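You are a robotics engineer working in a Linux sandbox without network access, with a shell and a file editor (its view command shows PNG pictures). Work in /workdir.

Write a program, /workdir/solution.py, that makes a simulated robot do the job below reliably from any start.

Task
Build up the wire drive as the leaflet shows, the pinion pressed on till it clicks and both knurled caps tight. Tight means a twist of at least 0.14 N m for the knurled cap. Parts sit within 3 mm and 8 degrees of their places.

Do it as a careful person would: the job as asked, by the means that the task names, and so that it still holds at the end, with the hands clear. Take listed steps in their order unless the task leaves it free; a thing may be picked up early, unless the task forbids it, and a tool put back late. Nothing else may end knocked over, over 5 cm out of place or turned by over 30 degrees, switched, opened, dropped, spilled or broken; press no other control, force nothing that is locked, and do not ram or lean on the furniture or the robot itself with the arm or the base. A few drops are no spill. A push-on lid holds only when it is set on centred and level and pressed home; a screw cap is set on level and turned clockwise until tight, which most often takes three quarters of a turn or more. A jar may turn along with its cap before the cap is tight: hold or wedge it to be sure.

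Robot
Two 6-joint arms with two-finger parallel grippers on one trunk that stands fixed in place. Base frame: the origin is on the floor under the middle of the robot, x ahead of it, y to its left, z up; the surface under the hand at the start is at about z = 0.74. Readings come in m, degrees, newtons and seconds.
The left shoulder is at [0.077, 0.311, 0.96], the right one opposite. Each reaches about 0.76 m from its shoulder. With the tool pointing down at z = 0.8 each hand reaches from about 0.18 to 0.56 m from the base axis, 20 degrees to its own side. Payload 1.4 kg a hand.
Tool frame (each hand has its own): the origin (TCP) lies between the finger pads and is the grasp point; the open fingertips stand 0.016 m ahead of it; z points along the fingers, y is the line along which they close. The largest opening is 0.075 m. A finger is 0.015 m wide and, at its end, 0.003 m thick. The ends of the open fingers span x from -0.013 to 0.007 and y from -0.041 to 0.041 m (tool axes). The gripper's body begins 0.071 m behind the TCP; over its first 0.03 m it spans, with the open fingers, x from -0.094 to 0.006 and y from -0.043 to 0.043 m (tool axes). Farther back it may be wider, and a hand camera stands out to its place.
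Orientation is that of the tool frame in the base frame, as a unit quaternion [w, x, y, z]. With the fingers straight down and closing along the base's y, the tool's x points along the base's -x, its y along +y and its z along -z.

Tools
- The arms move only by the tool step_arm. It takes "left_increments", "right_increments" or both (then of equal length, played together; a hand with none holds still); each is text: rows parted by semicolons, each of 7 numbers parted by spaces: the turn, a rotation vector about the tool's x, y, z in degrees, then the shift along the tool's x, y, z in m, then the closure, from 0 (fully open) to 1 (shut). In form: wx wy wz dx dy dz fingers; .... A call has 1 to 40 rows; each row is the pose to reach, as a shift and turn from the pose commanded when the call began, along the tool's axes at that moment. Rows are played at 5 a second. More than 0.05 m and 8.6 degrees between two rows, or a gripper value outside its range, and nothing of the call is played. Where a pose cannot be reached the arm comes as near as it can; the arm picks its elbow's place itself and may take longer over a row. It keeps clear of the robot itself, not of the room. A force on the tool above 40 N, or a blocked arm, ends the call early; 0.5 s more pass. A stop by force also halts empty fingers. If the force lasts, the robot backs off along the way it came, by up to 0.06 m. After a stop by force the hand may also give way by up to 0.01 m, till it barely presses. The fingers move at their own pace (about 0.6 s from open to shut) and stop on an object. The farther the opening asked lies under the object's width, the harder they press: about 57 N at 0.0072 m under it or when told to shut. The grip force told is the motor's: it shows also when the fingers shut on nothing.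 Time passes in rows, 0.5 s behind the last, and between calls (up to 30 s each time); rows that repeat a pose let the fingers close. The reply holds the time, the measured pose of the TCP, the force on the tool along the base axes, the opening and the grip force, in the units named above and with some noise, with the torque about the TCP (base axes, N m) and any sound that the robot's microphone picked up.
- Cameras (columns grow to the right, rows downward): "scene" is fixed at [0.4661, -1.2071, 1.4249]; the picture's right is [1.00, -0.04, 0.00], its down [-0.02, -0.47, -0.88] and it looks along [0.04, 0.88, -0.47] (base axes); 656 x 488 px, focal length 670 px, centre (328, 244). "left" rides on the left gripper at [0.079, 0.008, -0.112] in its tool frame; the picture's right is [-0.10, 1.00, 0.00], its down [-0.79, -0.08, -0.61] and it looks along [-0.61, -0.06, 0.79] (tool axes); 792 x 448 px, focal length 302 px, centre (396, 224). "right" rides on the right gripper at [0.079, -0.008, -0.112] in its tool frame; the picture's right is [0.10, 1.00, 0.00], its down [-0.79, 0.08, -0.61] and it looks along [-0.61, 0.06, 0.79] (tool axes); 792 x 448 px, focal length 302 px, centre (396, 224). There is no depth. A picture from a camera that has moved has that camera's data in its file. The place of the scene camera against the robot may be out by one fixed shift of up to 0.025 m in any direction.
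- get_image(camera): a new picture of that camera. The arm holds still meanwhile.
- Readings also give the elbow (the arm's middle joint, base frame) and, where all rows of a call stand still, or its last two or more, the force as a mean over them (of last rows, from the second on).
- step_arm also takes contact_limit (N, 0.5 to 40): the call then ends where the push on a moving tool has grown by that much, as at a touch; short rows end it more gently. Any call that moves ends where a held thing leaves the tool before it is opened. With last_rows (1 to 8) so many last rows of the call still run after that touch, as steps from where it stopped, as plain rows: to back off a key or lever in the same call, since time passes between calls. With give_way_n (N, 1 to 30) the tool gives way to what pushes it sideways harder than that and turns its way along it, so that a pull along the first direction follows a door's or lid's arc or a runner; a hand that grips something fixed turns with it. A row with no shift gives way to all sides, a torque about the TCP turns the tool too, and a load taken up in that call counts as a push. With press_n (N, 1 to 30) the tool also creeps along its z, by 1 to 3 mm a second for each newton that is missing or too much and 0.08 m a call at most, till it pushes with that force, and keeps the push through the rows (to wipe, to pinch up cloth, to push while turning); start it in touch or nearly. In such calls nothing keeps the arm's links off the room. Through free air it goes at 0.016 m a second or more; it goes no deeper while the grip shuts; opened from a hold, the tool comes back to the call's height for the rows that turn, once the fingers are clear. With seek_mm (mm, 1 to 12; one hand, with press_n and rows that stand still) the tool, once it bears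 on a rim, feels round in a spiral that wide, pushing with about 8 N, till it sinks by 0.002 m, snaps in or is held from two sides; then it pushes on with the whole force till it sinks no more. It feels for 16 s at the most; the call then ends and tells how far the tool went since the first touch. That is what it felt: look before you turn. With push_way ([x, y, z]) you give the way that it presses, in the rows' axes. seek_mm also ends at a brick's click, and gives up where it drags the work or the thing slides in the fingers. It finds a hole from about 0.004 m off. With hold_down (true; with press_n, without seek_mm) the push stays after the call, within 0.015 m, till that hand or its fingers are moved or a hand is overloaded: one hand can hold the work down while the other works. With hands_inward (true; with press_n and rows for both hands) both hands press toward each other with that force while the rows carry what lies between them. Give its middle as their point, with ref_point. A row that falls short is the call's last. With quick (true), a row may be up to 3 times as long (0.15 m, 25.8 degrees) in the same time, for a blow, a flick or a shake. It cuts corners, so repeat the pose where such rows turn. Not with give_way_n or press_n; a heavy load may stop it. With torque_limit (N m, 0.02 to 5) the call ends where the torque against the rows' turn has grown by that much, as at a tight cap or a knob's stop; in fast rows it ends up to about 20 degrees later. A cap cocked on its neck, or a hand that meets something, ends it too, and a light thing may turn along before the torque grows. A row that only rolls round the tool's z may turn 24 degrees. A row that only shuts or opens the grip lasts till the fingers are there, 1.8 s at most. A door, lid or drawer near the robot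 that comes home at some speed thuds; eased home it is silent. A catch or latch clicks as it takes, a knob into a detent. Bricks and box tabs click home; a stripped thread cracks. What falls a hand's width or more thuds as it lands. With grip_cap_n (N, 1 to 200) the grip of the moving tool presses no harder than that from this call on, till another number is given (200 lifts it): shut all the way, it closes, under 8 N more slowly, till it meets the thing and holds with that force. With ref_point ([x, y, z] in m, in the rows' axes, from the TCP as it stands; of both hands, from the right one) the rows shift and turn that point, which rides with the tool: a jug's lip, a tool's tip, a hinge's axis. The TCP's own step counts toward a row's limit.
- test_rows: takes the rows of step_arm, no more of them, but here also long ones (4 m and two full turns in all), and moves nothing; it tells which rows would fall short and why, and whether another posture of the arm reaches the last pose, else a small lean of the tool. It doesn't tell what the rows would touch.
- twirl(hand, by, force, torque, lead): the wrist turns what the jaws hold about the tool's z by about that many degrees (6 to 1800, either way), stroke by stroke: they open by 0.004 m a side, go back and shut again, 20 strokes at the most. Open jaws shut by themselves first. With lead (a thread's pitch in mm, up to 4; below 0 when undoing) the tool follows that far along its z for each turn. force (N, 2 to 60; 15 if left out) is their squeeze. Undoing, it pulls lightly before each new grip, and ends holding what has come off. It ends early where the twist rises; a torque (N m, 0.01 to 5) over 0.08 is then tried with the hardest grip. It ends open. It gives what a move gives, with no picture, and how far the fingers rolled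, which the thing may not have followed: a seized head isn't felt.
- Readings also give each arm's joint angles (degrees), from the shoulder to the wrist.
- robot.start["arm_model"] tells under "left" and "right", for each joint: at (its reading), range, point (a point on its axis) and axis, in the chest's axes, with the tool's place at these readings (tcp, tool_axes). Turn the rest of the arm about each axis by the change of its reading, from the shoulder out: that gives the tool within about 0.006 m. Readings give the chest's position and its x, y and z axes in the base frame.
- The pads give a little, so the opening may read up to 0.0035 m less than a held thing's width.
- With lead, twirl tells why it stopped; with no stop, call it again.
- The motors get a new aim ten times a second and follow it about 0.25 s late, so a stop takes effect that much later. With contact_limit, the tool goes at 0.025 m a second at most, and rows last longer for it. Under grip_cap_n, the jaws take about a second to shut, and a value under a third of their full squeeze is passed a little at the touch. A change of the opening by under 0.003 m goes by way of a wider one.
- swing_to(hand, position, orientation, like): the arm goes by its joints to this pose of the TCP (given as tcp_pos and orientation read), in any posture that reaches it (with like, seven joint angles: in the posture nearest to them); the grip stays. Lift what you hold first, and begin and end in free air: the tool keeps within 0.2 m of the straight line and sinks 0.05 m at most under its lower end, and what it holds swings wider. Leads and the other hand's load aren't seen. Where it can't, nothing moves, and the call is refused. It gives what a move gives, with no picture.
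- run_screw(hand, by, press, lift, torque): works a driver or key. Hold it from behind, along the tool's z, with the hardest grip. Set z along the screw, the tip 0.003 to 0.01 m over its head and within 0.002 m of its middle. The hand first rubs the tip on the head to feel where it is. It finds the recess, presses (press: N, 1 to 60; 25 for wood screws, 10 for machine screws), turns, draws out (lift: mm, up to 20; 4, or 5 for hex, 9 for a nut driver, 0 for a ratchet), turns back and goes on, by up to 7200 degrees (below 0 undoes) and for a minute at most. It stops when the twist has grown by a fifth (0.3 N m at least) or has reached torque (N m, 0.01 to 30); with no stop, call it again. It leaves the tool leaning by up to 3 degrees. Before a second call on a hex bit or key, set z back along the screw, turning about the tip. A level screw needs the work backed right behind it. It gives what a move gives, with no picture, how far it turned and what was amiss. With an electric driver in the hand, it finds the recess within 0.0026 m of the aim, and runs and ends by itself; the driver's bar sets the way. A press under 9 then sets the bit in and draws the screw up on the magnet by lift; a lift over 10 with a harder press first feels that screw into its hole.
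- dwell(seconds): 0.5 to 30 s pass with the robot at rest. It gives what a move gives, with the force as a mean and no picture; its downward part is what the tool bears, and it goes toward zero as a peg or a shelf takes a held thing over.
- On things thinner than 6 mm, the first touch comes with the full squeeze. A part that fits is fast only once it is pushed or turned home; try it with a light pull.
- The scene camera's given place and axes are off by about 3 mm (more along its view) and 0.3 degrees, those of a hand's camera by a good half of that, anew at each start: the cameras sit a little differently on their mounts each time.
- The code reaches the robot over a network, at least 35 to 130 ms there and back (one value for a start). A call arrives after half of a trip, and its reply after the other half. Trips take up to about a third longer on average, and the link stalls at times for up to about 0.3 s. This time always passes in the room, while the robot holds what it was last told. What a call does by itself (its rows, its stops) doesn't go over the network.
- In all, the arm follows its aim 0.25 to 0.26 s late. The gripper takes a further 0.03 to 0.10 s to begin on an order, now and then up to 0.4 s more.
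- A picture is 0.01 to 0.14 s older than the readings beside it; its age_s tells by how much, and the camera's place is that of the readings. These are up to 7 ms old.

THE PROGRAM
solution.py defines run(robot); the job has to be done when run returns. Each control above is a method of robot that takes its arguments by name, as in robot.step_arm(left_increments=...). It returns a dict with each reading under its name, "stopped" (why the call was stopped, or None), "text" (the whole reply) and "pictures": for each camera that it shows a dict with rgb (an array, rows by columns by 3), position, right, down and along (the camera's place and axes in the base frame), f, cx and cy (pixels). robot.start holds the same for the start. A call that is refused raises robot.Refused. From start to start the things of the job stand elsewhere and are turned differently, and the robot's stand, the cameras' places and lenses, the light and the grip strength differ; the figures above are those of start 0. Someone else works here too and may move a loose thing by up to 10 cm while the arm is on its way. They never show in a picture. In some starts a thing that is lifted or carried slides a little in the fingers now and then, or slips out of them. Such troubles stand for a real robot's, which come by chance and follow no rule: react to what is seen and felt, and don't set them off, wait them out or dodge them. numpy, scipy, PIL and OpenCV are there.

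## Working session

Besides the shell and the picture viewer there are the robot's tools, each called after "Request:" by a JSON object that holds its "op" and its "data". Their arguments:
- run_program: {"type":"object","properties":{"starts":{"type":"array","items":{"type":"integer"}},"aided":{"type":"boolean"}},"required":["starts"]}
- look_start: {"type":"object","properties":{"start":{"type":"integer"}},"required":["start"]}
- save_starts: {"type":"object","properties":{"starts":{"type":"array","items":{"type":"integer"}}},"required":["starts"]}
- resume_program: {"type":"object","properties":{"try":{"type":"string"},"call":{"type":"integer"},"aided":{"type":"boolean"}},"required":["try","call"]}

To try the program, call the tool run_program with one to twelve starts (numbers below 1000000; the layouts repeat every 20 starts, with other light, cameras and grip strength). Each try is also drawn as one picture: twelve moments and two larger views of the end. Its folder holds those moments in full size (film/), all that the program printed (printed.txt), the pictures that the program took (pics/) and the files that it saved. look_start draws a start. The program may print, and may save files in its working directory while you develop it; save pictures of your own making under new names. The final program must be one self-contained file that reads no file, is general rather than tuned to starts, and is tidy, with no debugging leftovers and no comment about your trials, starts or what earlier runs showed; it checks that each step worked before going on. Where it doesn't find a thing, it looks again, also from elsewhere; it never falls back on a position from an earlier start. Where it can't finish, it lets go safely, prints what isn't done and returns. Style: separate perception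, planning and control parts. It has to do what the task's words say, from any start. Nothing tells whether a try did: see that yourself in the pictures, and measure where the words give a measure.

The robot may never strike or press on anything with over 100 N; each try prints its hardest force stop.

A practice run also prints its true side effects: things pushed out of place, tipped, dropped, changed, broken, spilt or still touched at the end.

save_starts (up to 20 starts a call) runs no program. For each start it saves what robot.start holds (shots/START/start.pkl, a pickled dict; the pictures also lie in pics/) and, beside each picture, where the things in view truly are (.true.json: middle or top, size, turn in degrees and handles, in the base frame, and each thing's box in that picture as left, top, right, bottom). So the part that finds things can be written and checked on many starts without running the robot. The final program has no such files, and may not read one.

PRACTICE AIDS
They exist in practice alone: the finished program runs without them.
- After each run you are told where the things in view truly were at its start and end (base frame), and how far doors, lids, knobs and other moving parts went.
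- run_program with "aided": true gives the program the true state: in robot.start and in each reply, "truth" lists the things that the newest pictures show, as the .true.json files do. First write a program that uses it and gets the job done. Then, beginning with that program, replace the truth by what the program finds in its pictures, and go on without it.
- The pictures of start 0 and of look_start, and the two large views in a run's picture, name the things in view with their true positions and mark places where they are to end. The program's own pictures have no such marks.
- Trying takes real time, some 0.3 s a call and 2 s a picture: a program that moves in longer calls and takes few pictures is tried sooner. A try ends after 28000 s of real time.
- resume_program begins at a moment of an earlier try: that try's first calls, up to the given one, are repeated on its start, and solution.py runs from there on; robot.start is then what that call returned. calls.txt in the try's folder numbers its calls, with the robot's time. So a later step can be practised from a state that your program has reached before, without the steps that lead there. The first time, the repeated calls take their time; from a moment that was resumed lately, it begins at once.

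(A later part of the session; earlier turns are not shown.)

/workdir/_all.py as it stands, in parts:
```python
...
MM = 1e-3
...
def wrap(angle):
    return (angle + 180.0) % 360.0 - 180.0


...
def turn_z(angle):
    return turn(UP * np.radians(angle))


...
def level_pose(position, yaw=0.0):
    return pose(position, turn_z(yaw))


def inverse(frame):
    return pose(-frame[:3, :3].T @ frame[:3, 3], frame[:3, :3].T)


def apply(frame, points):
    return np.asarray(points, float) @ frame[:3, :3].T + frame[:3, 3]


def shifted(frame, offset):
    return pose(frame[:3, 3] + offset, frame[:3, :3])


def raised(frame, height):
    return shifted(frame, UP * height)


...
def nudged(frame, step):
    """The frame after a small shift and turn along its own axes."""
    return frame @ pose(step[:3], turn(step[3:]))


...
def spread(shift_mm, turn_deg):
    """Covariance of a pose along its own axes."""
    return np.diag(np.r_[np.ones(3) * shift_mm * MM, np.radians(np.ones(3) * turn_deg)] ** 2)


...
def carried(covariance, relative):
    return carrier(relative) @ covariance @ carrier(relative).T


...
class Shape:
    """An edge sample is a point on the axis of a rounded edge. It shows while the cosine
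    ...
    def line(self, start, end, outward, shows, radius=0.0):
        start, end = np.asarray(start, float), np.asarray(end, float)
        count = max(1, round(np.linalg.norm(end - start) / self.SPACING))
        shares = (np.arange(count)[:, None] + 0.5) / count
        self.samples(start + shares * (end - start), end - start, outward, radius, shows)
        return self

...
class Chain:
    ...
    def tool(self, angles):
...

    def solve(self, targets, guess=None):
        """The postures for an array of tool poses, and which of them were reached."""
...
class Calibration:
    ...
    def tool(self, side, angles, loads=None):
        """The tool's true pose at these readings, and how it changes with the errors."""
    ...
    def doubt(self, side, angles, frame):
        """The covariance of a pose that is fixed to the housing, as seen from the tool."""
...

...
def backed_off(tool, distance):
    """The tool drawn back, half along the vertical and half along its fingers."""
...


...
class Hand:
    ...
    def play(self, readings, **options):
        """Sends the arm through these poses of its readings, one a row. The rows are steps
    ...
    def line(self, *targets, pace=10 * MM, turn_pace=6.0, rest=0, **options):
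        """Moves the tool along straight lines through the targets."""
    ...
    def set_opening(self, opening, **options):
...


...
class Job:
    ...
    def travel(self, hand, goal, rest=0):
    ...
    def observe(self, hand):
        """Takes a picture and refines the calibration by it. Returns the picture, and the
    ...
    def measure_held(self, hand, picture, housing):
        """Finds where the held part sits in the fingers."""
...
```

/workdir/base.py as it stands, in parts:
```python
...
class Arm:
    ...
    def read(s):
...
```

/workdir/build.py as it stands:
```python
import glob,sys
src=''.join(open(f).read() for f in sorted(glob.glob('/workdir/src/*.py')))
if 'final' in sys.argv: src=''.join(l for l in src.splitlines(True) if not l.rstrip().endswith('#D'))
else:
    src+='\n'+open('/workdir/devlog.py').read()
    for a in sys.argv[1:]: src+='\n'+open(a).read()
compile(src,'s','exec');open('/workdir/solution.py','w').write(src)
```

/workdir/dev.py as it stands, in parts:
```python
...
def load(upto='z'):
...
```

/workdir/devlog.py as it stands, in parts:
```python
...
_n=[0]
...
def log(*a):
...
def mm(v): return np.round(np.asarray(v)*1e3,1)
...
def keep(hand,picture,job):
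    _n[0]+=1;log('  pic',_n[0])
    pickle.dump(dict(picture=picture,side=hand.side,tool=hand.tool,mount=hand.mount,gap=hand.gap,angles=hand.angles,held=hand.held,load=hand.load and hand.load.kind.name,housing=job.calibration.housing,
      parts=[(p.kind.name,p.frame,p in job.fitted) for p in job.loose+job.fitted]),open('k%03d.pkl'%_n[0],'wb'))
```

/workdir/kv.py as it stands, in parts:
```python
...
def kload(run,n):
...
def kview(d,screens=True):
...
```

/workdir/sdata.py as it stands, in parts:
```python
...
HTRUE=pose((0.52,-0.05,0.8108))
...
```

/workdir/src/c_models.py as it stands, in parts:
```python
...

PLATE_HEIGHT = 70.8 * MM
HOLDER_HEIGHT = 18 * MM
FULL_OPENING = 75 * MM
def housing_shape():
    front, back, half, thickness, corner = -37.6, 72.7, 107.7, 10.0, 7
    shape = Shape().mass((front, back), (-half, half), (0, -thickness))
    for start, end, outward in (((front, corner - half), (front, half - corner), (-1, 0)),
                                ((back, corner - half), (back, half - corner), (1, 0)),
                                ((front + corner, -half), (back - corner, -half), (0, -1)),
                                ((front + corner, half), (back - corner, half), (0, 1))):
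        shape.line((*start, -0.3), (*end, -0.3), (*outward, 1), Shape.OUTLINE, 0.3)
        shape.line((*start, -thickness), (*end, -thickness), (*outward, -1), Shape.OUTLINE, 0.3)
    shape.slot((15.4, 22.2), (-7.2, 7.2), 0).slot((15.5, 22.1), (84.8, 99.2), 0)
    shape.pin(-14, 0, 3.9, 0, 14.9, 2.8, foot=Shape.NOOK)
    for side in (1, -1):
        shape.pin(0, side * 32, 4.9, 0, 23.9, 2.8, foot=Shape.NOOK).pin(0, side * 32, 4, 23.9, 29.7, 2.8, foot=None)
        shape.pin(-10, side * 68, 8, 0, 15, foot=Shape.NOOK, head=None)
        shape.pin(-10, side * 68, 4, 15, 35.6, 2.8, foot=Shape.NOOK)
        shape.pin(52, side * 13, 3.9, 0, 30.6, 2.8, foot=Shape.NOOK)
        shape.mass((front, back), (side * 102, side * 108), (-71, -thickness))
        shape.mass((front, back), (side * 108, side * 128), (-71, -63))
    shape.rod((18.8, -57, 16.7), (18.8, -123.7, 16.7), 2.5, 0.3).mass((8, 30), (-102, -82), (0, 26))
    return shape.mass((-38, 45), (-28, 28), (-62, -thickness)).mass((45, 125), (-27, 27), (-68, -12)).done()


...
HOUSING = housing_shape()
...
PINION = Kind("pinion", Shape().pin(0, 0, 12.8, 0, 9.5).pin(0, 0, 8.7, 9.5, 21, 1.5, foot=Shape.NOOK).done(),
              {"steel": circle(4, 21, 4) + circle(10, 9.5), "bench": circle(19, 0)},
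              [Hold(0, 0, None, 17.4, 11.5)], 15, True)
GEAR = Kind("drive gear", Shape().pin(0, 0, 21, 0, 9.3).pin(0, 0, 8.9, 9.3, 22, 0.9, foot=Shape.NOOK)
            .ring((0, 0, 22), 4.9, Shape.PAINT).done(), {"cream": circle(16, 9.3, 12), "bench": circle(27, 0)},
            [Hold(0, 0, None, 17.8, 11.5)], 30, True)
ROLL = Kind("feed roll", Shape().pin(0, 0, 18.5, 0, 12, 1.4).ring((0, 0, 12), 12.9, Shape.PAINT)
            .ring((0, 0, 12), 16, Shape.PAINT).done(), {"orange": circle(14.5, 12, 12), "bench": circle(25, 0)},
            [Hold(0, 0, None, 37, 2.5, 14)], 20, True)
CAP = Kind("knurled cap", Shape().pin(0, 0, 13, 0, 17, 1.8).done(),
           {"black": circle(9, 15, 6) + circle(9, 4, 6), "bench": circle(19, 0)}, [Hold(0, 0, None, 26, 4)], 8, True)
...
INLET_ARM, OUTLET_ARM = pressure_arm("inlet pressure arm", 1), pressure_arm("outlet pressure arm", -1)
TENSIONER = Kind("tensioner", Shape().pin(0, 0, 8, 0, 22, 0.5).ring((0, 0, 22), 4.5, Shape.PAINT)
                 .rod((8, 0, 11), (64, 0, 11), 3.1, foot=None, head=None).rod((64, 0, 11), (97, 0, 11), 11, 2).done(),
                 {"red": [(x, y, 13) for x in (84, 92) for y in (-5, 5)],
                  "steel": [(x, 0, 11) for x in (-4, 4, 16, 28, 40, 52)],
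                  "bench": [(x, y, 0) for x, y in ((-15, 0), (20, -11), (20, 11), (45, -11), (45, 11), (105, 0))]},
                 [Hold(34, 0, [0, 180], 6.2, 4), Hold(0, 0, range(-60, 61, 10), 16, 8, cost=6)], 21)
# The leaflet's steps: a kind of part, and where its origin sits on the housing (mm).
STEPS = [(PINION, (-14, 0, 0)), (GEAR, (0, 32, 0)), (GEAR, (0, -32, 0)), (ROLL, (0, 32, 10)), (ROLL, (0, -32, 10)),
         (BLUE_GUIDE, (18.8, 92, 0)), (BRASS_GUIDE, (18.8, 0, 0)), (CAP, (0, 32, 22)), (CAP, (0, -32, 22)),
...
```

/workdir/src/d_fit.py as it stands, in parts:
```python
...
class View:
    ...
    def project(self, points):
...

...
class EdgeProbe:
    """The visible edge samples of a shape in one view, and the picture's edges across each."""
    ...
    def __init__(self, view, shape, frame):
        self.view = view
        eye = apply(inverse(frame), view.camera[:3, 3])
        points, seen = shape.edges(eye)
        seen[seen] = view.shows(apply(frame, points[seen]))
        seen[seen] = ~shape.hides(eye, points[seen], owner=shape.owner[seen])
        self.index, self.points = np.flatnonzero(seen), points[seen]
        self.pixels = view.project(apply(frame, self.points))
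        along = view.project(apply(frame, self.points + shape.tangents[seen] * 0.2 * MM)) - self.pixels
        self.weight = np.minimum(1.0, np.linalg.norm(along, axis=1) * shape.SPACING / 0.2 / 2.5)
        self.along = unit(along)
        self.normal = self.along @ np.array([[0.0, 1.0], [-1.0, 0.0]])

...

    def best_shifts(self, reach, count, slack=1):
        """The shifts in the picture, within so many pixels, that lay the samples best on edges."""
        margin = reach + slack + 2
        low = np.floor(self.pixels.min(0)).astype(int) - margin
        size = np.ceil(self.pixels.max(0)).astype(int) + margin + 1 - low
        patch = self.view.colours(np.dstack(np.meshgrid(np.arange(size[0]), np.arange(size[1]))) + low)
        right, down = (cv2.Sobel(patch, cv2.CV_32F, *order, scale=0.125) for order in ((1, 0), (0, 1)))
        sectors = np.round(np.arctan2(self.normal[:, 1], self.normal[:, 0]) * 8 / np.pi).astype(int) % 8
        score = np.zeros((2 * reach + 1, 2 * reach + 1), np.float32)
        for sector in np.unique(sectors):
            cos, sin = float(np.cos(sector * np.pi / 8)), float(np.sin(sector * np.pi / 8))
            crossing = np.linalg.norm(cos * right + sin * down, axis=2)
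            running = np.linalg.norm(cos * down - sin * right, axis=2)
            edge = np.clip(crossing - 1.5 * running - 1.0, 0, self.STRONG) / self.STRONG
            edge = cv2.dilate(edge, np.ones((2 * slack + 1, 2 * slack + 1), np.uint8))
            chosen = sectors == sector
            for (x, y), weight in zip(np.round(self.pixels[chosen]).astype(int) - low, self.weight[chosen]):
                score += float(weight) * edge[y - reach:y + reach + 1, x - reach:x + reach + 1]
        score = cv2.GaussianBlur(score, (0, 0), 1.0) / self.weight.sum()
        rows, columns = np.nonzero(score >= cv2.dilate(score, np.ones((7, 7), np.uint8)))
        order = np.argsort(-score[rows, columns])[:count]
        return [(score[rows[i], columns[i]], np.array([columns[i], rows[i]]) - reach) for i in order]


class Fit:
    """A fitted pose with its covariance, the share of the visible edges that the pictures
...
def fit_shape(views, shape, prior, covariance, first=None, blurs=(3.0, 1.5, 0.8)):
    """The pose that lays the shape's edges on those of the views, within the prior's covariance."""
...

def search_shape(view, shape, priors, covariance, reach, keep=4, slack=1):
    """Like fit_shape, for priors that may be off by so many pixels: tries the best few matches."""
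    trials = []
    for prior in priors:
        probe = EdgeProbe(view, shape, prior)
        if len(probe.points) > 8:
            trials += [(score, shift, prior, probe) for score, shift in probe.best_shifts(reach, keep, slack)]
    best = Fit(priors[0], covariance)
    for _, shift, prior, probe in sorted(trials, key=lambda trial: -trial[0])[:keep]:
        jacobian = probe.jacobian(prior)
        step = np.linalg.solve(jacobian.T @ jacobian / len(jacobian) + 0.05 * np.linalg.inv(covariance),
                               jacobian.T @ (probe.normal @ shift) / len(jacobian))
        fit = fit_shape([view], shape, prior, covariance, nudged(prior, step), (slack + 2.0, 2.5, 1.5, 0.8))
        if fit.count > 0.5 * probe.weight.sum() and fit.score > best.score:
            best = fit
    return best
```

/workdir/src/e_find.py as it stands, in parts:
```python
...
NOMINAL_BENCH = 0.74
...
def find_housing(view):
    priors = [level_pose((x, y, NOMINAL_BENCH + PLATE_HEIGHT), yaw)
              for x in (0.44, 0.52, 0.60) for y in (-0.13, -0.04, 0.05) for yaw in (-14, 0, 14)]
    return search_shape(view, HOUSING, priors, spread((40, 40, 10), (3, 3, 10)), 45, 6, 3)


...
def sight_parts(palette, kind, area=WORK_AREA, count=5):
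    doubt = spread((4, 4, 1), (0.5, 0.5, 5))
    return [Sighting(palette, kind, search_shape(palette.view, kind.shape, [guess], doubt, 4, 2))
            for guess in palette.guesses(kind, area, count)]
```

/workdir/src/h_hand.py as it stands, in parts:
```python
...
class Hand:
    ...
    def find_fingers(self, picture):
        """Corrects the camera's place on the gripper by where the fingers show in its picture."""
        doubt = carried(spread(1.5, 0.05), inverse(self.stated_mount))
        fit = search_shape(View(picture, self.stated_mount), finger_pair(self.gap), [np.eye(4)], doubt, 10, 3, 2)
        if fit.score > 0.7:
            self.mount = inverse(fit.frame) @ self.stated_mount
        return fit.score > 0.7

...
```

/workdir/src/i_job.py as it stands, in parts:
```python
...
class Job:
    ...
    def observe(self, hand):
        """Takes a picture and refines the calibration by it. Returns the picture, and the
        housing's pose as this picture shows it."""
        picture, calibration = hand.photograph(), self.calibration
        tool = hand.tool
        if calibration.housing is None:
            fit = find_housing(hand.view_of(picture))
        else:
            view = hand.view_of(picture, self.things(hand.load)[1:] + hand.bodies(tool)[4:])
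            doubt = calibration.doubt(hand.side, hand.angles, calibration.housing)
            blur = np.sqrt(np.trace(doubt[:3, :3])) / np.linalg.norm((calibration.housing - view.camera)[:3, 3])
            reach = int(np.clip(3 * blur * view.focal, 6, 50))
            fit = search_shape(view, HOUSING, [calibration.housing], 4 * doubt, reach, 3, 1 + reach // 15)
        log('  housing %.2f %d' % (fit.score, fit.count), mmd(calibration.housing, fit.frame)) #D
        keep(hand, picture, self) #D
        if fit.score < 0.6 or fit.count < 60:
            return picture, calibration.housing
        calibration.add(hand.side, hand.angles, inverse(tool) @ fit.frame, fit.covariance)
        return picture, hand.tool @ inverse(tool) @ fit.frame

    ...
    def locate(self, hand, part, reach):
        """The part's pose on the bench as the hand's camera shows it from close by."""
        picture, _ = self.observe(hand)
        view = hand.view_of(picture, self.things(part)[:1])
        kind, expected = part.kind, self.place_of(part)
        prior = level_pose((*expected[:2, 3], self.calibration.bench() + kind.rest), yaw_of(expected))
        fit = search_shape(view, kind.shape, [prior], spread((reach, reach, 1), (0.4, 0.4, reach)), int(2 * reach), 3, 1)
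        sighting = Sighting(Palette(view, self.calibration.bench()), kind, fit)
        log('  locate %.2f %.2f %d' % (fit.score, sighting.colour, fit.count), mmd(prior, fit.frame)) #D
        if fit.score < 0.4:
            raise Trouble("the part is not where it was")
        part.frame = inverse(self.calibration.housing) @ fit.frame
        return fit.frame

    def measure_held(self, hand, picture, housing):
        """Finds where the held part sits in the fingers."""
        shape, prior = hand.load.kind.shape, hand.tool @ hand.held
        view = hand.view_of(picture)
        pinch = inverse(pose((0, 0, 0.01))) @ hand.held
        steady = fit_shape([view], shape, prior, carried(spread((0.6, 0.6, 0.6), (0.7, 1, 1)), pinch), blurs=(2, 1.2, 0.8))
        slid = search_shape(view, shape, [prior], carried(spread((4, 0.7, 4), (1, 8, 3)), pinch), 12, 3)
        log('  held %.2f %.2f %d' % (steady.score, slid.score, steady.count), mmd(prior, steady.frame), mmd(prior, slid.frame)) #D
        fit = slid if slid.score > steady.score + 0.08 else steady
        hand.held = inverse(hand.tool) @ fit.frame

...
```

View /workdir/v/a.png

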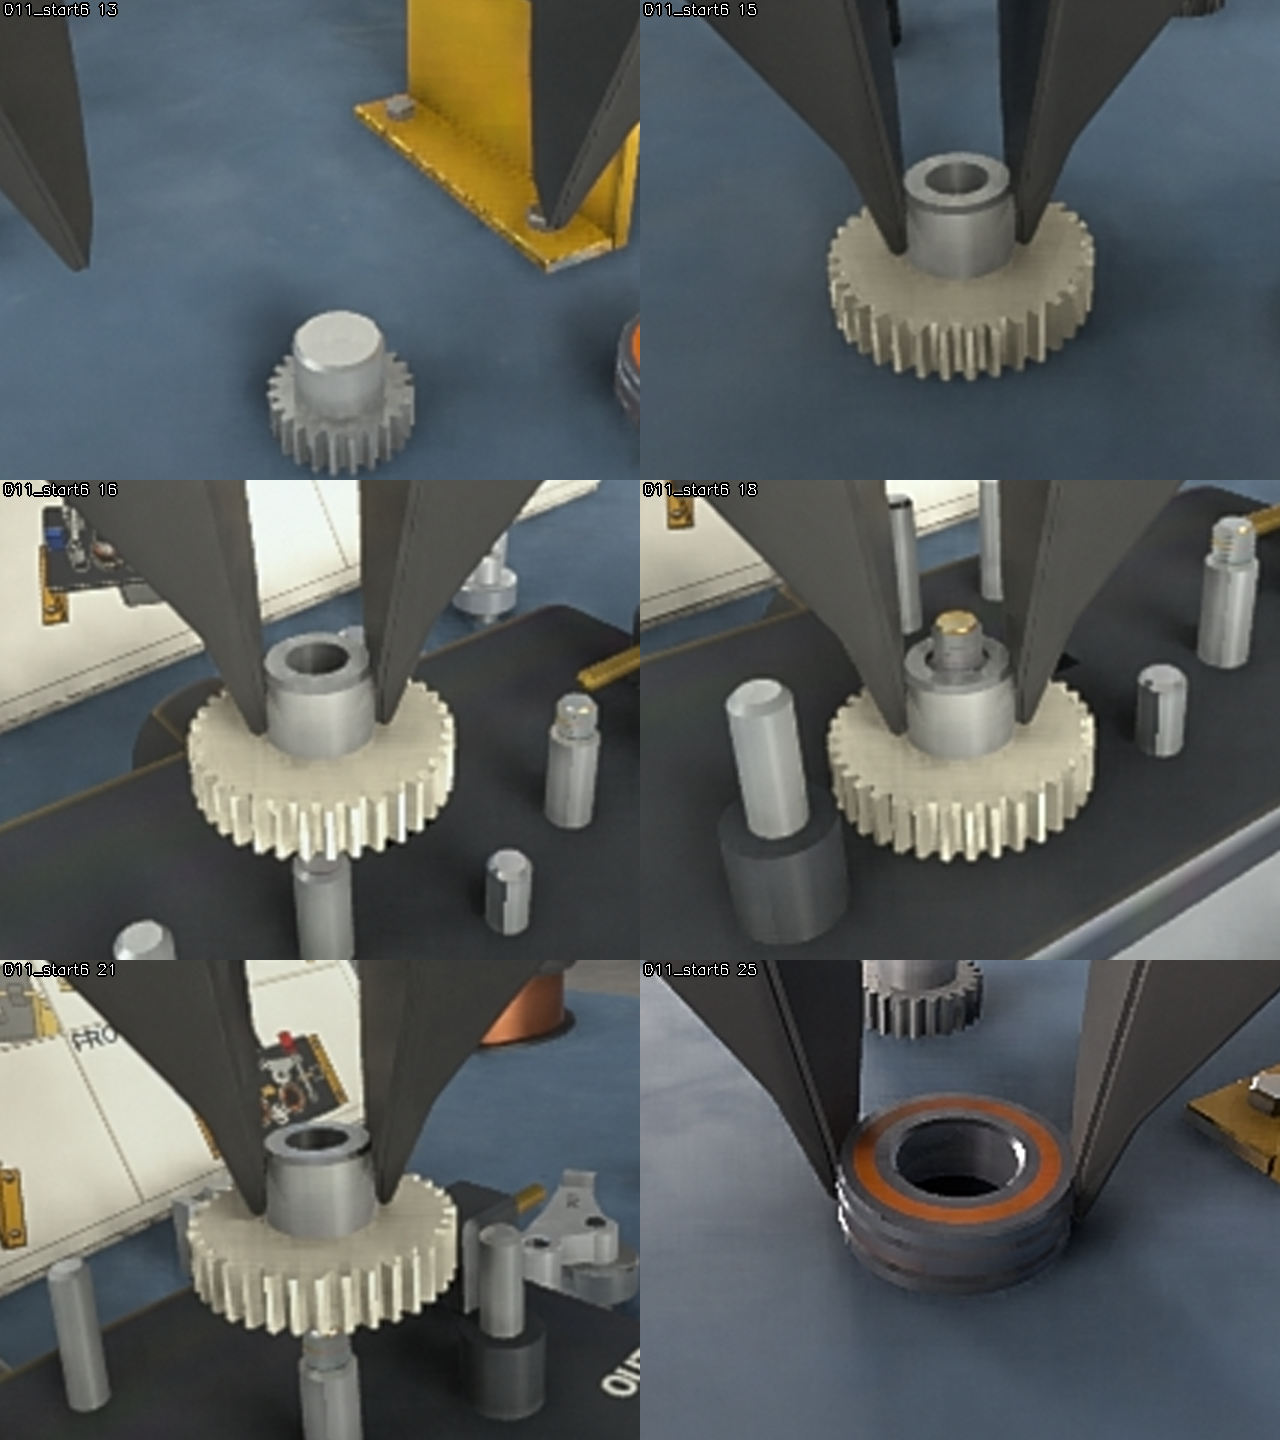

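```bash
cd /workdir; python - <<'E'
def sub(p,a,b,c=1):
    s=open(p).read();assert a in s,(p,a);open(p,'w').write(s.replace(a,b))
sub('src/c_models.py','70.8 * MM','68 * MM');sub('src/c_models.py','HOLDER_HEIGHT = 18','HOLDER_HEIGHT = 17.5')
sub('src/c_models.py','(-71, -thickness)','(-68, -thickness)');sub('src/c_models.py','(-71, -63)','(-68, -60)')
sub('sdata.py','0.8108','0.808');sub('src/i_job.py','0.8108','0.808')
s=open('src/d_fit.py').read()
s=s[:s.index('def search_shape')]+'''def spread_out(probe, prior, covariance):
    """Poses that cover the covariance once each may be shifted in the picture, with how many
    pixels such a shift may take, and how many the edges may still be off then."""
    root = np.linalg.cholesky(covariance)
    moves = probe.jacobian(prior) @ root
    shifts = np.linalg.lstsq(probe.normal, moves, rcond=0.05)[0]
    _, warps, ways = np.linalg.svd((moves - probe.normal @ shifts) / np.sqrt(len(moves)), full_matrices=False)
    slack = int(np.clip(round(warps[0]), 1, 3))
    counts = np.minimum(np.round(1.2 * warps[:3] / slack), 2)
    levels = [np.arange(-count, count + 1) * 1.7 / (count + 0.3) for count in counts]
    poses = [nudged(prior, root @ (np.array(mix) @ ways[:3])) for mix in itertools.product(*levels)
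             if np.linalg.norm(mix) < 2.3]
    return poses, int(np.clip(2.5 * np.linalg.norm(shifts, 2), 4, 60)), slack


def search_shape(view, shape, priors, covariance, keep=3):
    """Like fit_shape, for priors that may be many pixels off: tries the best few matches."""
    trials = []
    for prior in priors:
        probe = EdgeProbe(view, shape, prior)
        if len(probe.points) > 8:
            poses, reach, slack = spread_out(probe, prior, covariance)
            for start in poses:
                probe.place(start)
                trials += [(score, prior, probe.moved(start, shift, covariance), slack, probe.weight.sum())
                           for score, shift in probe.best_shifts(reach, keep, slack)]
    best = Fit(priors[0], covariance)
    for _, prior, first, slack, count in sorted(trials, key=lambda trial: -trial[0])[:keep]:
        fit = fit_shape([view], shape, prior, covariance, first, (slack + 2.0, 2.5, 1.5, 0.8))
        if fit.count > 0.5 * count and fit.score > best.score:
            best = fit
    return best


'''
s=s.replace('''        self.index, self.points = np.flatnonzero(seen), points[seen]
        self.pixels = view.project(apply(frame, self.points))
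        along = view.project(apply(frame, self.points + shape.tangents[seen] * 0.2 * MM)) - self.pixels
        self.weight = np.minimum(1.0, np.linalg.norm(along, axis=1) * shape.SPACING / 0.2 / 2.5)
''','''        self.index, self.points, self.tangents = np.flatnonzero(seen), points[seen], shape.tangents[seen]
        self.place(frame)

    def place(self, frame):
        self.pixels = self.view.project(apply(frame, self.points))
        along = self.view.project(apply(frame, self.points + self.tangents * 0.2 * MM)) - self.pixels
        self.weight = np.minimum(1.0, np.linalg.norm(along, axis=1) * Shape.SPACING / 0.2 / 2.5)
''')
s=s.replace('''    def best_shifts(''','''    def moved(self, frame, shift, covariance):
        """The likeliest pose that shifts the samples so in the picture."""
        jacobian = self.jacobian(frame)
        return nudged(frame, np.linalg.solve(jacobian.T @ jacobian / len(jacobian) + 0.05 * np.linalg.inv(covariance),
                                             jacobian.T @ (self.normal @ shift) / len(jacobian)))

    def best_shifts(''')
open('src/d_fit.py','w').write(s)
sub('src/e_find.py','''    priors = [level_pose((x, y, NOMINAL_BENCH + PLATE_HEIGHT), yaw)
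              for x in (0.44, 0.52, 0.60) for y in (-0.13, -0.04, 0.05) for yaw in (-14, 0, 14)]
    return search_shape(view, HOUSING, priors, spread((40, 40, 10), (3, 3, 10)), 45, 6, 3)''','''    priors = [level_pose((x, y, NOMINAL_BENCH + PLATE_HEIGHT)) for x in (0.44, 0.52, 0.60) for y in (-0.12, -0.04, 0.04)]
    return search_shape(view, HOUSING, priors, spread((25, 25, 10), (3, 3, 7)), 8)''')
sub('src/e_find.py','doubt, 4, 2))','doubt, 2))')
sub('src/e_find.py','spread((4, 4, 1), (0.5, 0.5, 5))','spread((3, 3, 1), (0.5, 0.5, 4))')
sub('src/h_hand.py','doubt, 10, 3, 2)','doubt)')
sub('src/i_job.py','''            blur = np.sqrt(np.trace(doubt[:3, :3])) / np.linalg.norm((calibration.housing - view.camera)[:3, 3])
            reach = int(np.clip(3 * blur * view.focal, 6, 50))
            fit = search_shape(view, HOUSING, [calibration.housing], 4 * doubt, reach, 3, 1 + reach // 15)
''','''            fit = search_shape(view, HOUSING, [calibration.housing], 4 * doubt, 4)
''')
sub('src/i_job.py',', int(2 * reach), 3, 1)',')')
sub('src/i_job.py','pinch), 12, 3)','pinch))')
E
cat >> devlog.py <<'E'
class Spy:
    def __init__(s,r): s.r=r;s.start=r.start;s.Refused=r.Refused;_truth[0]=r.start.get('truth')
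    def __getattr__(s,n):
        def call(**k):
            out=getattr(s.r,n)(**k)
            if out.get('truth') is not None and n=='get_image': _truth[0]=out['truth']
            return out
        return call
_truth=[None];_run=run
def run(robot): return _run(Spy(robot))
def truly(kind,seat):
    """true offset of the nearest part of this kind from its seat"""
    best=''
    key={'drive gear':'gear','inlet pressure arm':'inlet','outlet pressure arm':'outlet'}.get(kind.name,kind.name);d0=1
    for t in _truth[0] or ():
        if key in t['name']:
            yaw=0 if kind.is_round else wrap(t['yaw']+90)
            off={INLET_ARM:(0.0122,-0.0292,0),OUTLET_ARM:(0.0122,0.0292,0),TENSIONER:(-0.0445,0,0)}.get(kind,(0,0,0))
            p=np.array(t['centre'])+turn_z(yaw)@off-(0.52,-0.05,0.808+(0.009 if kind.rest else kind.height/2))-seat[:3,3]
            if np.linalg.norm(p[:2])<d0: d0=np.linalg.norm(p[:2]);best='TRUE %s yaw %.0f tilt %s'%(mm(p),yaw,t.get('tilt'))
    return best
E
sed -i 's/housing=job.calibration.housing,/housing=job.calibration.housing,truth=_truth[0],/' devlog.py
cat > t4.py <<'E'
from kv import *
from sdata import *
for run in sys.argv[1:]:
    for n in (1,2,7,8):
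        d=kload(run,n);v=kview(d);t=time.time()
        f=find_housing(v);print(run,n,'%.2f %d'%(f.score,f.count),np.round(f.frame[:3,3]*1e3),'%.1fs'%(time.time()-t),end=' | ')
        t=time.time();f=search_shape(v,HOUSING,[HTRUE],4*carried(spread(4,2.5),inverse(d['tool'])@HTRUE),4);print('%.2f %d'%(f.score,f.count),np.round(f.frame[:3,3]*1e3),'%.1fs'%(time.time()-t))
E
export OMP_NUM_THREADS=1 OPENBLAS_NUM_THREADS=1; python t4.py 011_start0 011_start6
```

```text
011_start0 1 0.75 266 [524. -51. 809.] 7.5s | 0.75 266 [524. -51. 809.] 0.4s
011_start0 2 0.81 489 [514. -44. 808.] 76.9s | 0.81 489 [514. -44. 808.] 5.2s
011_start0 7 0.77 200 [518. -57. 806.] 4.7s | 0.77 201 [518. -57. 806.] 0.3s
011_start0 8 0.78 394 [511. -73. 806.] 48.8s | 0.77 395 [511. -73. 806.] 1.0s
011_start6 1 0.79 281 [528. -56. 809.] 7.2s | 0.79 281 [528. -56. 809.] 0.4s
011_start6 2 0.84 499 [513. -47. 806.] 59.6s | 0.84 499 [513. -47. 806.] 5.1s
011_start6 7 0.79 190 [517. -58. 808.] 5.1s | 0.79 189 [517. -58. 808.] 0.3s
011_start6 8 0.84 426 [510. -57. 813.] 51.6s | 0.84 426 [510. -57. 813.] 1.0s
```

```bash
cd /workdir; grep -n -B1 -A1 'seek' runs/011_start6/calls.txt | cut -c1-260 | head -30; cat runs/011_start6/printed.txt | head
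```

```text
(no output)
```

```bash
cd /workdir; sed -n 66,84p runs/011_start6/calls.txt | cut -c1-200 | tr '\n' ';'
cat > exp_seek.py <<'E'
rng=np.random.default_rng(int(time.time()*1e3)%100000)
def extra(t):
    return ' ## '.join(l[:260] for l in t.split('\n') if "joints allow" not in l and not l.startswith(('left_','right_','chest','truth','stopped in')))[:700]
def fit_part(self, hand, plan, seat):
    part, kind = hand.load, hand.load.kind
    local = seat @ plan.setting.tool @ inverse(plan.taking.tool)
    self.travel(hand, raised(self.calibration.housing @ local @ inverse(hand.held), kind.entry + 10 * MM), 1)
    def look(tag):
        picture, housing = self.observe(hand)
        self.measure_held(hand, picture, housing)
        log('  '+tag, mm((inverse(housing @ seat)@hand.tool @ hand.held)[:3,3]),truly(kind,seat))
        return housing
    offs=[(r,rng.uniform(0,360)) for r in (2,3)]+[(0,0)]*3
    for n,(r,a) in enumerate(offs):
        housing=look('hover')
        target = housing @ local @ inverse(hand.held)
        hand.line(shifted(raised(target, kind.entry + 5 * MM),turn_z(a)@(r*MM,0,0)))
        look('aligned')
        down = [round(float(v), 4) for v in -hand.tool[2, :3]]
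        hand.play([hand.reading] * 2, press_n=10, seek_mm=4, push_way=down)
        housing=look('SOUGHT')
        h=(hand.tool @ hand.held)[2, 3] - (housing @ local)[2, 3]
        if r==0 and (h<4*MM or kind in (CAP,PINION)) or n==len(offs)-1: break
        hand.line(raised(hand.tool,kind.entry+10*MM-h),pace=6*MM)
    if kind is PINION:
        for f in (15,20,25,30):
            hand.play([hand.reading] * 10, press_n=f, push_way=down);t=hand.text
            look('PRESSED %d'%f)
            if 'click' in t:break
    hand.set_opening(plan.setting.opening)
    hand.load = None
    self.loose.remove(part)
    part.frame = seat
    self.fitted.append(part)
    hand.line(backed_off(hand.tool, 30 * MM), pace=8 * MM)
    self.observe(hand);log('  LEFT',truly(kind,seat))
Job.fit_part=fit_part
E
sed -i 's/\[Hold(0, 0, None, 17.4, 11.5)\]/[Hold(0, 0, None, 17.4, 12)]/; s/\[Hold(0, 0, None, 17.8, 11.5)\]/[Hold(0, 0, None, 17.8, 12)]/; s/(0, 32, 10)), (ROLL, (0, -32, 10))/(0, 32, 9)), (ROLL, (0, -32, 9))/; s/\[Hold(0, 0, None, 37, 2.5, 14)\], 20/[Hold(0, 0, None, 37, 3, 14)], 21/' src/c_models.py; python build.py exp_seek.py; python - <<'E'
import pickle
L=pickle.load(open('/workdir/layouts.pkl','rb'))
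for i in range(20):
    print(i,' '.join('%s(%d,%d)'%(t['name'].split()[-1][:3] if 'arm' not in t['name'] else t['name'][:2].upper(),t['centre'][0]*1e3,t['centre'][1]*1e3) for t in L[i] if 'guide' not in t['name'] and 'leaf' not in t['name']))
E
```

```text
66 141.3 s step_arm;67 148.7 s step_arm;68 154.3 s step_arm;69 154.4 s get_image;70 156.4 s step_arm;71 157.8 s step_arm;72 158.6 s step_arm;73 159.3 s step_arm;74 160.8 s step_arm;75 160.9 s get_image;76 162.3 s step_arm;77 165.4 s step_arm;78 165.5 s get_image;79 166.6 s step_arm;80 166.6 s get_image;81 167.8 s step_arm;82 169.1 s step_arm;83 170.9 s step_arm;84 188.7 s step_arm;0 gea(429,210) rol(441,43) IN(632,-236) ten(452,-426) gea(525,180) rol(592,178) OU(625,-413) ten(556,-295) pin(438,101) cap(470,285) cap(658,375)
1 gea(412,193) rol(564,145) IN(616,-212) ten(463,-384) gea(502,266) rol(642,189) OU(638,-321) ten(565,-330) pin(458,14) cap(581,220) cap(661,354)
2 gea(466,221) rol(550,125) ten(495,-456) gea(475,298) rol(610,213) OU(705,-311) ten(602,-427) pin(443,120) cap(536,297) cap(513,357)
3 gea(545,119) rol(627,133) IN(572,-270) ten(417,-287) gea(387,185) rol(569,217) OU(708,-339) ten(564,-389) pin(435,119) cap(474,238) cap(546,303)
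4 gea(494,217) rol(563,148) IN(627,-138) ten(458,-414) gea(439,284) rol(666,159) OU(576,-292) ten(612,-421) pin(417,144) cap(500,280) cap(572,287)
5 gea(380,168) rol(457,3) IN(571,-249) ten(439,-380) gea(507,289) rol(642,228) OU(602,-399) ten(512,-408) pin(611,26) cap(535,201) cap(707,298)
6 gea(415,218) rol(436,75) IN(701,-213) ten(466,-391) gea(448,291) rol(651,186) OU(579,-265) ten(573,-410) pin(468,142) cap(582,213) cap(568,312)
7 gea(361,182) rol(555,138) IN(599,-241) ten(377,-359) gea(444,253) rol(582,217) OU(711,-331) ten(507,-406) pin(405,116) cap(685,265) cap(659,337)
8 gea(564,170) rol(433,12) IN(702,-264) ten(353,-272) gea(450,286) rol(631,254) OU(603,-289) ten(463,-397) pin(438,107) cap(576,274) cap(461,356)
9 gea(412,132) rol(554,117) IN(620,-231) ten(399,-310) gea(395,239) rol(585,185) OU(621,-387) ten(496,-405) pin(491,146) cap(643,313) cap(537,354)
10 gea(434,92) rol(618,82) IN(695,-234) ten(412,-398) gea(434,323) rol(640,202) OU(669,-400) ten(503,-388) pin(574,180) cap(507,278) cap(495,374)
11 gea(372,140) rol(556,127) IN(592,-271) ten(416,-373) gea(555,218) rol(657,233) OU(637,-399) ten(566,-453) pin(477,116) cap(512,283) cap(511,387)
12 gea(406,90) rol(566,128) IN(636,-182) ten(359,-388) gea(472,245) rol(653,220) OU(632,-380) ten(437,-322) pin(476,138) cap(572,231) cap(698,313)
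13 gea(415,197) rol(624,129) IN(595,-269) ten(364,-292) gea(391,265) rol(625,191) OU(736,-371) ten(513,-445) pin(442,81) cap(495,206) cap(577,310)
14 gea(401,165) rol(440,71) IN(568,-249) ten(397,-306) gea(509,267) rol(557,166) OU(603,-381) ten(515,-437) pin(497,147) cap(690,261) cap(470,366)
15 gea(548,178) rol(441,89) IN(645,-157) ten(413,-371) gea(410,238) rol(646,226) OU(612,-273) ten(527,-417) pin(455,144) cap(554,246) cap(501,282)
16 gea(379,207) rol(578,142) IN(646,-258) ten(413,-408) gea(482,285) rol(571,225) OU(680,-376) ten(515,-393) pin(457,127) cap(467,216) cap(584,378)
17 gea(448,133) IN(569,-274) ten(393,-370) gea(543,169) rol(670,225) OU(604,-379) ten(537,-440) pin(383,37) cap(483,206) cap(529,378)
18 gea(420,103) rol(596,153) IN(597,-263) ten(427,-289) gea(516,197) rol(663,199) OU(724,-369) ten(535,-443) pin(401,16) cap(598,215) cap(466,284)
19 gea(459,130) rol(461,20) IN(610,-256) ten(419,-341) gea(366,184) rol(615,192) OU(679,-388) ten(498,-385) pin(615,18) cap(448,198) cap(547,388)
```

Request:
{"op": "run_program", "data": {"starts": [1,3,9,11], "aided": true}}

```text
start 1: the program ran to its end; ended at 1258 s after 371 calls; force stops 0; side effects: drive tension is still touched; picture: runs/012_start1/film.png
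truly, at the start (base frame, m): brass wire guide middle [0.49, -0.235, 0.766], turned -90.0 degrees; blue wire guide middle [0.49, -0.295, 0.766], turned -90.0 degrees; drive gear middle [0.412, 0.193, 0.751], turned -112.0 degrees; feed roll middle [0.564, 0.145, 0.746], turned -94.0 degrees; inlet pressure arm middle [0.616, -0.212, 0.756], turned -116.0 degrees; tensioner middle [0.463, -0.384, 0.751], turned -157.0 degrees; drive gear middle [0.502, 0.266, 0.751], turned -124.0 degrees; feed roll middle [0.642, 0.189, 0.746], turned -92.0 degrees; outlet pressure arm middle [0.638, -0.321, 0.756], turned -77.0 degrees; tensioner middle [0.565, -0.33, 0.751], turned -176.0 degrees; motor pinion middle [0.458, 0.014, 0.75], turned -67.0 degrees; knurled cap middle [0.581, 0.22, 0.748], turned -75.0 degrees; knurled cap middle [0.661, 0.354, 0.748], turned -99.0 degrees
truly, at the end (base frame, m): brass wire guide middle [0.49, -0.235, 0.766], turned -90.0 degrees; blue wire guide middle [0.513, 0.039, 0.814], turned -101.0 degrees; drive gear middle [0.52, -0.082, 0.819], turned -146.0 degrees; feed roll middle [0.52, -0.082, 0.823], turned -122.0 degrees; inlet pressure arm middle [0.56, -0.008, 0.824], turned -91.0 degrees; tensioner middle [0.555, 0.018, 0.834], turned -90.0 degrees; drive gear middle [0.52, -0.018, 0.819], turned -165.0 degrees; feed roll middle [0.52, -0.019, 0.823], turned -153.0 degrees; outlet pressure arm middle [0.638, -0.321, 0.756], turned -77.0 degrees; tensioner middle [0.552, -0.111, 0.86], turned -79.0 degrees; motor pinion middle [0.483, -0.051, 0.818], turned -51.0 degrees; knurled cap middle [0.52, -0.018, 0.844], turned -101.0 degrees; knurled cap middle [0.515, -0.076, 0.842], turned -154.0 degrees; leaflet middle [0.849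, -0.03, 0.873], turned -110.0 degrees

start 3: the program ran to its end; ended at 1390 s after 395 calls; force stops 1, the hardest at 40 N; side effects: none; picture: runs/012_start3/film.png
truly, at the start (base frame, m): brass wire guide middle [0.49, -0.235, 0.766], turned -90.0 degrees; blue wire guide middle [0.49, -0.295, 0.766], turned -90.0 degrees; drive gear middle [0.545, 0.119, 0.751], turned -81.0 degrees; feed roll middle [0.627, 0.133, 0.746], turned -82.0 degrees; inlet pressure arm middle [0.572, -0.27, 0.756], turned -77.0 degrees; tensioner middle [0.417, -0.287, 0.751], turned -152.0 degrees; drive gear middle [0.387, 0.185, 0.751], turned -107.0 degrees; feed roll middle [0.569, 0.217, 0.746], turned -107.0 degrees; outlet pressure arm middle [0.708, -0.339, 0.756], turned -70.0 degrees; tensioner middle [0.564, -0.389, 0.751], turned 165.0 degrees; motor pinion middle [0.435, 0.119, 0.75], turned -95.0 degrees; knurled cap middle [0.474, 0.238, 0.748], turned -96.0 degrees; knurled cap middle [0.546, 0.303, 0.748], turned -94.0 degrees
truly, at the end (base frame, m): brass wire guide middle [0.539, -0.054, 0.82], turned -90.0 degrees; blue wire guide middle [0.539, 0.042, 0.817], turned -90.0 degrees; drive gear middle [0.452, -0.012, 0.754], turned -178.0 degrees; feed roll middle [0.519, -0.082, 0.823], turned -112.0 degrees; inlet pressure arm middle [0.556, -0.01, 0.824], turned -81.0 degrees; tensioner middle [0.411, -0.245, 0.751], turned -152.0 degrees; drive gear middle [0.52, -0.082, 0.819], turned -123.0 degrees; feed roll middle [0.519, -0.013, 0.814], turned -167.0 degrees; outlet pressure arm middle [0.56, -0.092, 0.824], turned -88.0 degrees; tensioner middle [0.564, -0.389, 0.751], turned 165.0 degrees; motor pinion middle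 [0.521, -0.047, 0.821], turned -88.0 degrees; knurled cap middle [0.491, -0.065, 0.821], turned -124.0 degrees; knurled cap middle [0.52, -0.018, 0.844], turned -130.0 degrees; leaflet middle [0.808, -0.02, 0.873], turned -99.0 degrees

start 9: the program ran to its end; ended at 598 s after 175 calls; force stops 1, the hardest at 40 N; side effects: none; picture: runs/012_start9/film.png
truly, at the start (base frame, m): brass wire guide middle [0.49, -0.235, 0.766], turned -90.0 degrees; blue wire guide middle [0.49, -0.295, 0.766], turned -90.0 degrees; drive gear middle [0.412, 0.132, 0.751], turned -96.0 degrees; feed roll middle [0.554, 0.117, 0.746], turned -80.0 degrees; inlet pressure arm middle [0.62, -0.231, 0.756], turned -78.0 degrees; tensioner middle [0.399, -0.31, 0.751], turned 155.0 degrees; drive gear middle [0.395, 0.239, 0.751], turned -124.0 degrees; feed roll middle [0.585, 0.185, 0.746], turned -93.0 degrees; outlet pressure arm middle [0.621, -0.387, 0.756], turned -81.0 degrees; tensioner middle [0.496, -0.405, 0.751], turned -163.0 degrees; motor pinion middle [0.491, 0.146, 0.75], turned -53.0 degrees; knurled cap middle [0.643, 0.313, 0.748], turned -56.0 degrees; knurled cap middle [0.537, 0.354, 0.748], turned -75.0 degrees
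truly, at the end (base frame, m): brass wire guide middle [0.49, -0.235, 0.766], turned -90.0 degrees; blue wire guide middle [0.49, -0.295, 0.766], turned -90.0 degrees; drive gear middle [0.52, -0.018, 0.819], turned -118.0 degrees; feed roll middle [0.559, 0.151, 0.746], turned -68.0 degrees; inlet pressure arm middle [0.62, -0.231, 0.756], turned -78.0 degrees; tensioner middle [0.399, -0.31, 0.751], turned 155.0 degrees; drive gear middle [0.338, -0.066, 0.751], turned -155.0 degrees; feed roll middle [0.521, -0.019, 0.823], turned -152.0 degrees; outlet pressure arm middle [0.621, -0.387, 0.756], turned -81.0 degrees; tensioner middle [0.496, -0.405, 0.751], turned -163.0 degrees; motor pinion middle [0.525, -0.056, 0.818], turned -88.0 degrees; knurled cap middle [0.643, 0.313, 0.748], turned -56.0 degrees; knurled cap middle [0.537, 0.354, 0.748], turned -75.0 degrees; leaflet middle [0.83, 0.013, 0.873], turned -71.0 degrees

start 11: the program ran to its end; ended at 244 s after 70 calls; force stops 0; side effects: none; picture: runs/012_start11/film.png
truly, at the start (base frame, m): brass wire guide middle [0.49, -0.235, 0.766], turned -90.0 degrees; blue wire guide middle [0.49, -0.295, 0.766], turned -90.0 degrees; drive gear middle [0.372, 0.14, 0.751], turned -100.0 degrees; feed roll middle [0.556, 0.127, 0.746], turned -92.0 degrees; inlet pressure arm middle [0.592, -0.271, 0.756], turned -102.0 degrees; tensioner middle [0.416, -0.373, 0.751], turned 172.0 degrees; drive gear middle [0.555, 0.218, 0.751], turned -88.0 degrees; feed roll middle [0.657, 0.233, 0.746], turned -62.0 degrees; outlet pressure arm middle [0.637, -0.399, 0.756], turned -116.0 degrees; tensioner middle [0.566, -0.453, 0.751], turned -176.0 degrees; motor pinion middle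 [0.477, 0.116, 0.75], turned -107.0 degrees; knurled cap middle [0.512, 0.283, 0.748], turned -61.0 degrees; knurled cap middle [0.511, 0.387, 0.748], turned -119.0 degrees
truly, at the end (base frame, m): brass wire guide middle [0.49, -0.235, 0.766], turned -90.0 degrees; blue wire guide middle [0.49, -0.295, 0.766], turned -90.0 degrees; drive gear middle [0.437, 0.086, 0.751], turned -131.0 degrees; feed roll middle [0.556, 0.127, 0.746], turned -92.0 degrees; inlet pressure arm middle [0.592, -0.271, 0.756], turned -102.0 degrees; tensioner middle [0.416, -0.373, 0.751], turned 172.0 degrees; drive gear middle [0.555, 0.218, 0.751], turned -88.0 degrees; feed roll middle [0.657, 0.233, 0.746], turned -62.0 degrees; outlet pressure arm middle [0.637, -0.399, 0.756], turned -116.0 degrees; tensioner middle [0.566, -0.453, 0.751], turned -176.0 degrees; motor pinion middle [0.514, -0.064, 0.825], turned -131.0 degrees; knurled cap middle [0.512, 0.283, 0.748], turned -61.0 degrees; knurled cap middle [0.511, 0.387, 0.748], turned -119.0 degrees; leaflet middle [0.78, -0.071, 0.873], turned -83.0 degrees
```

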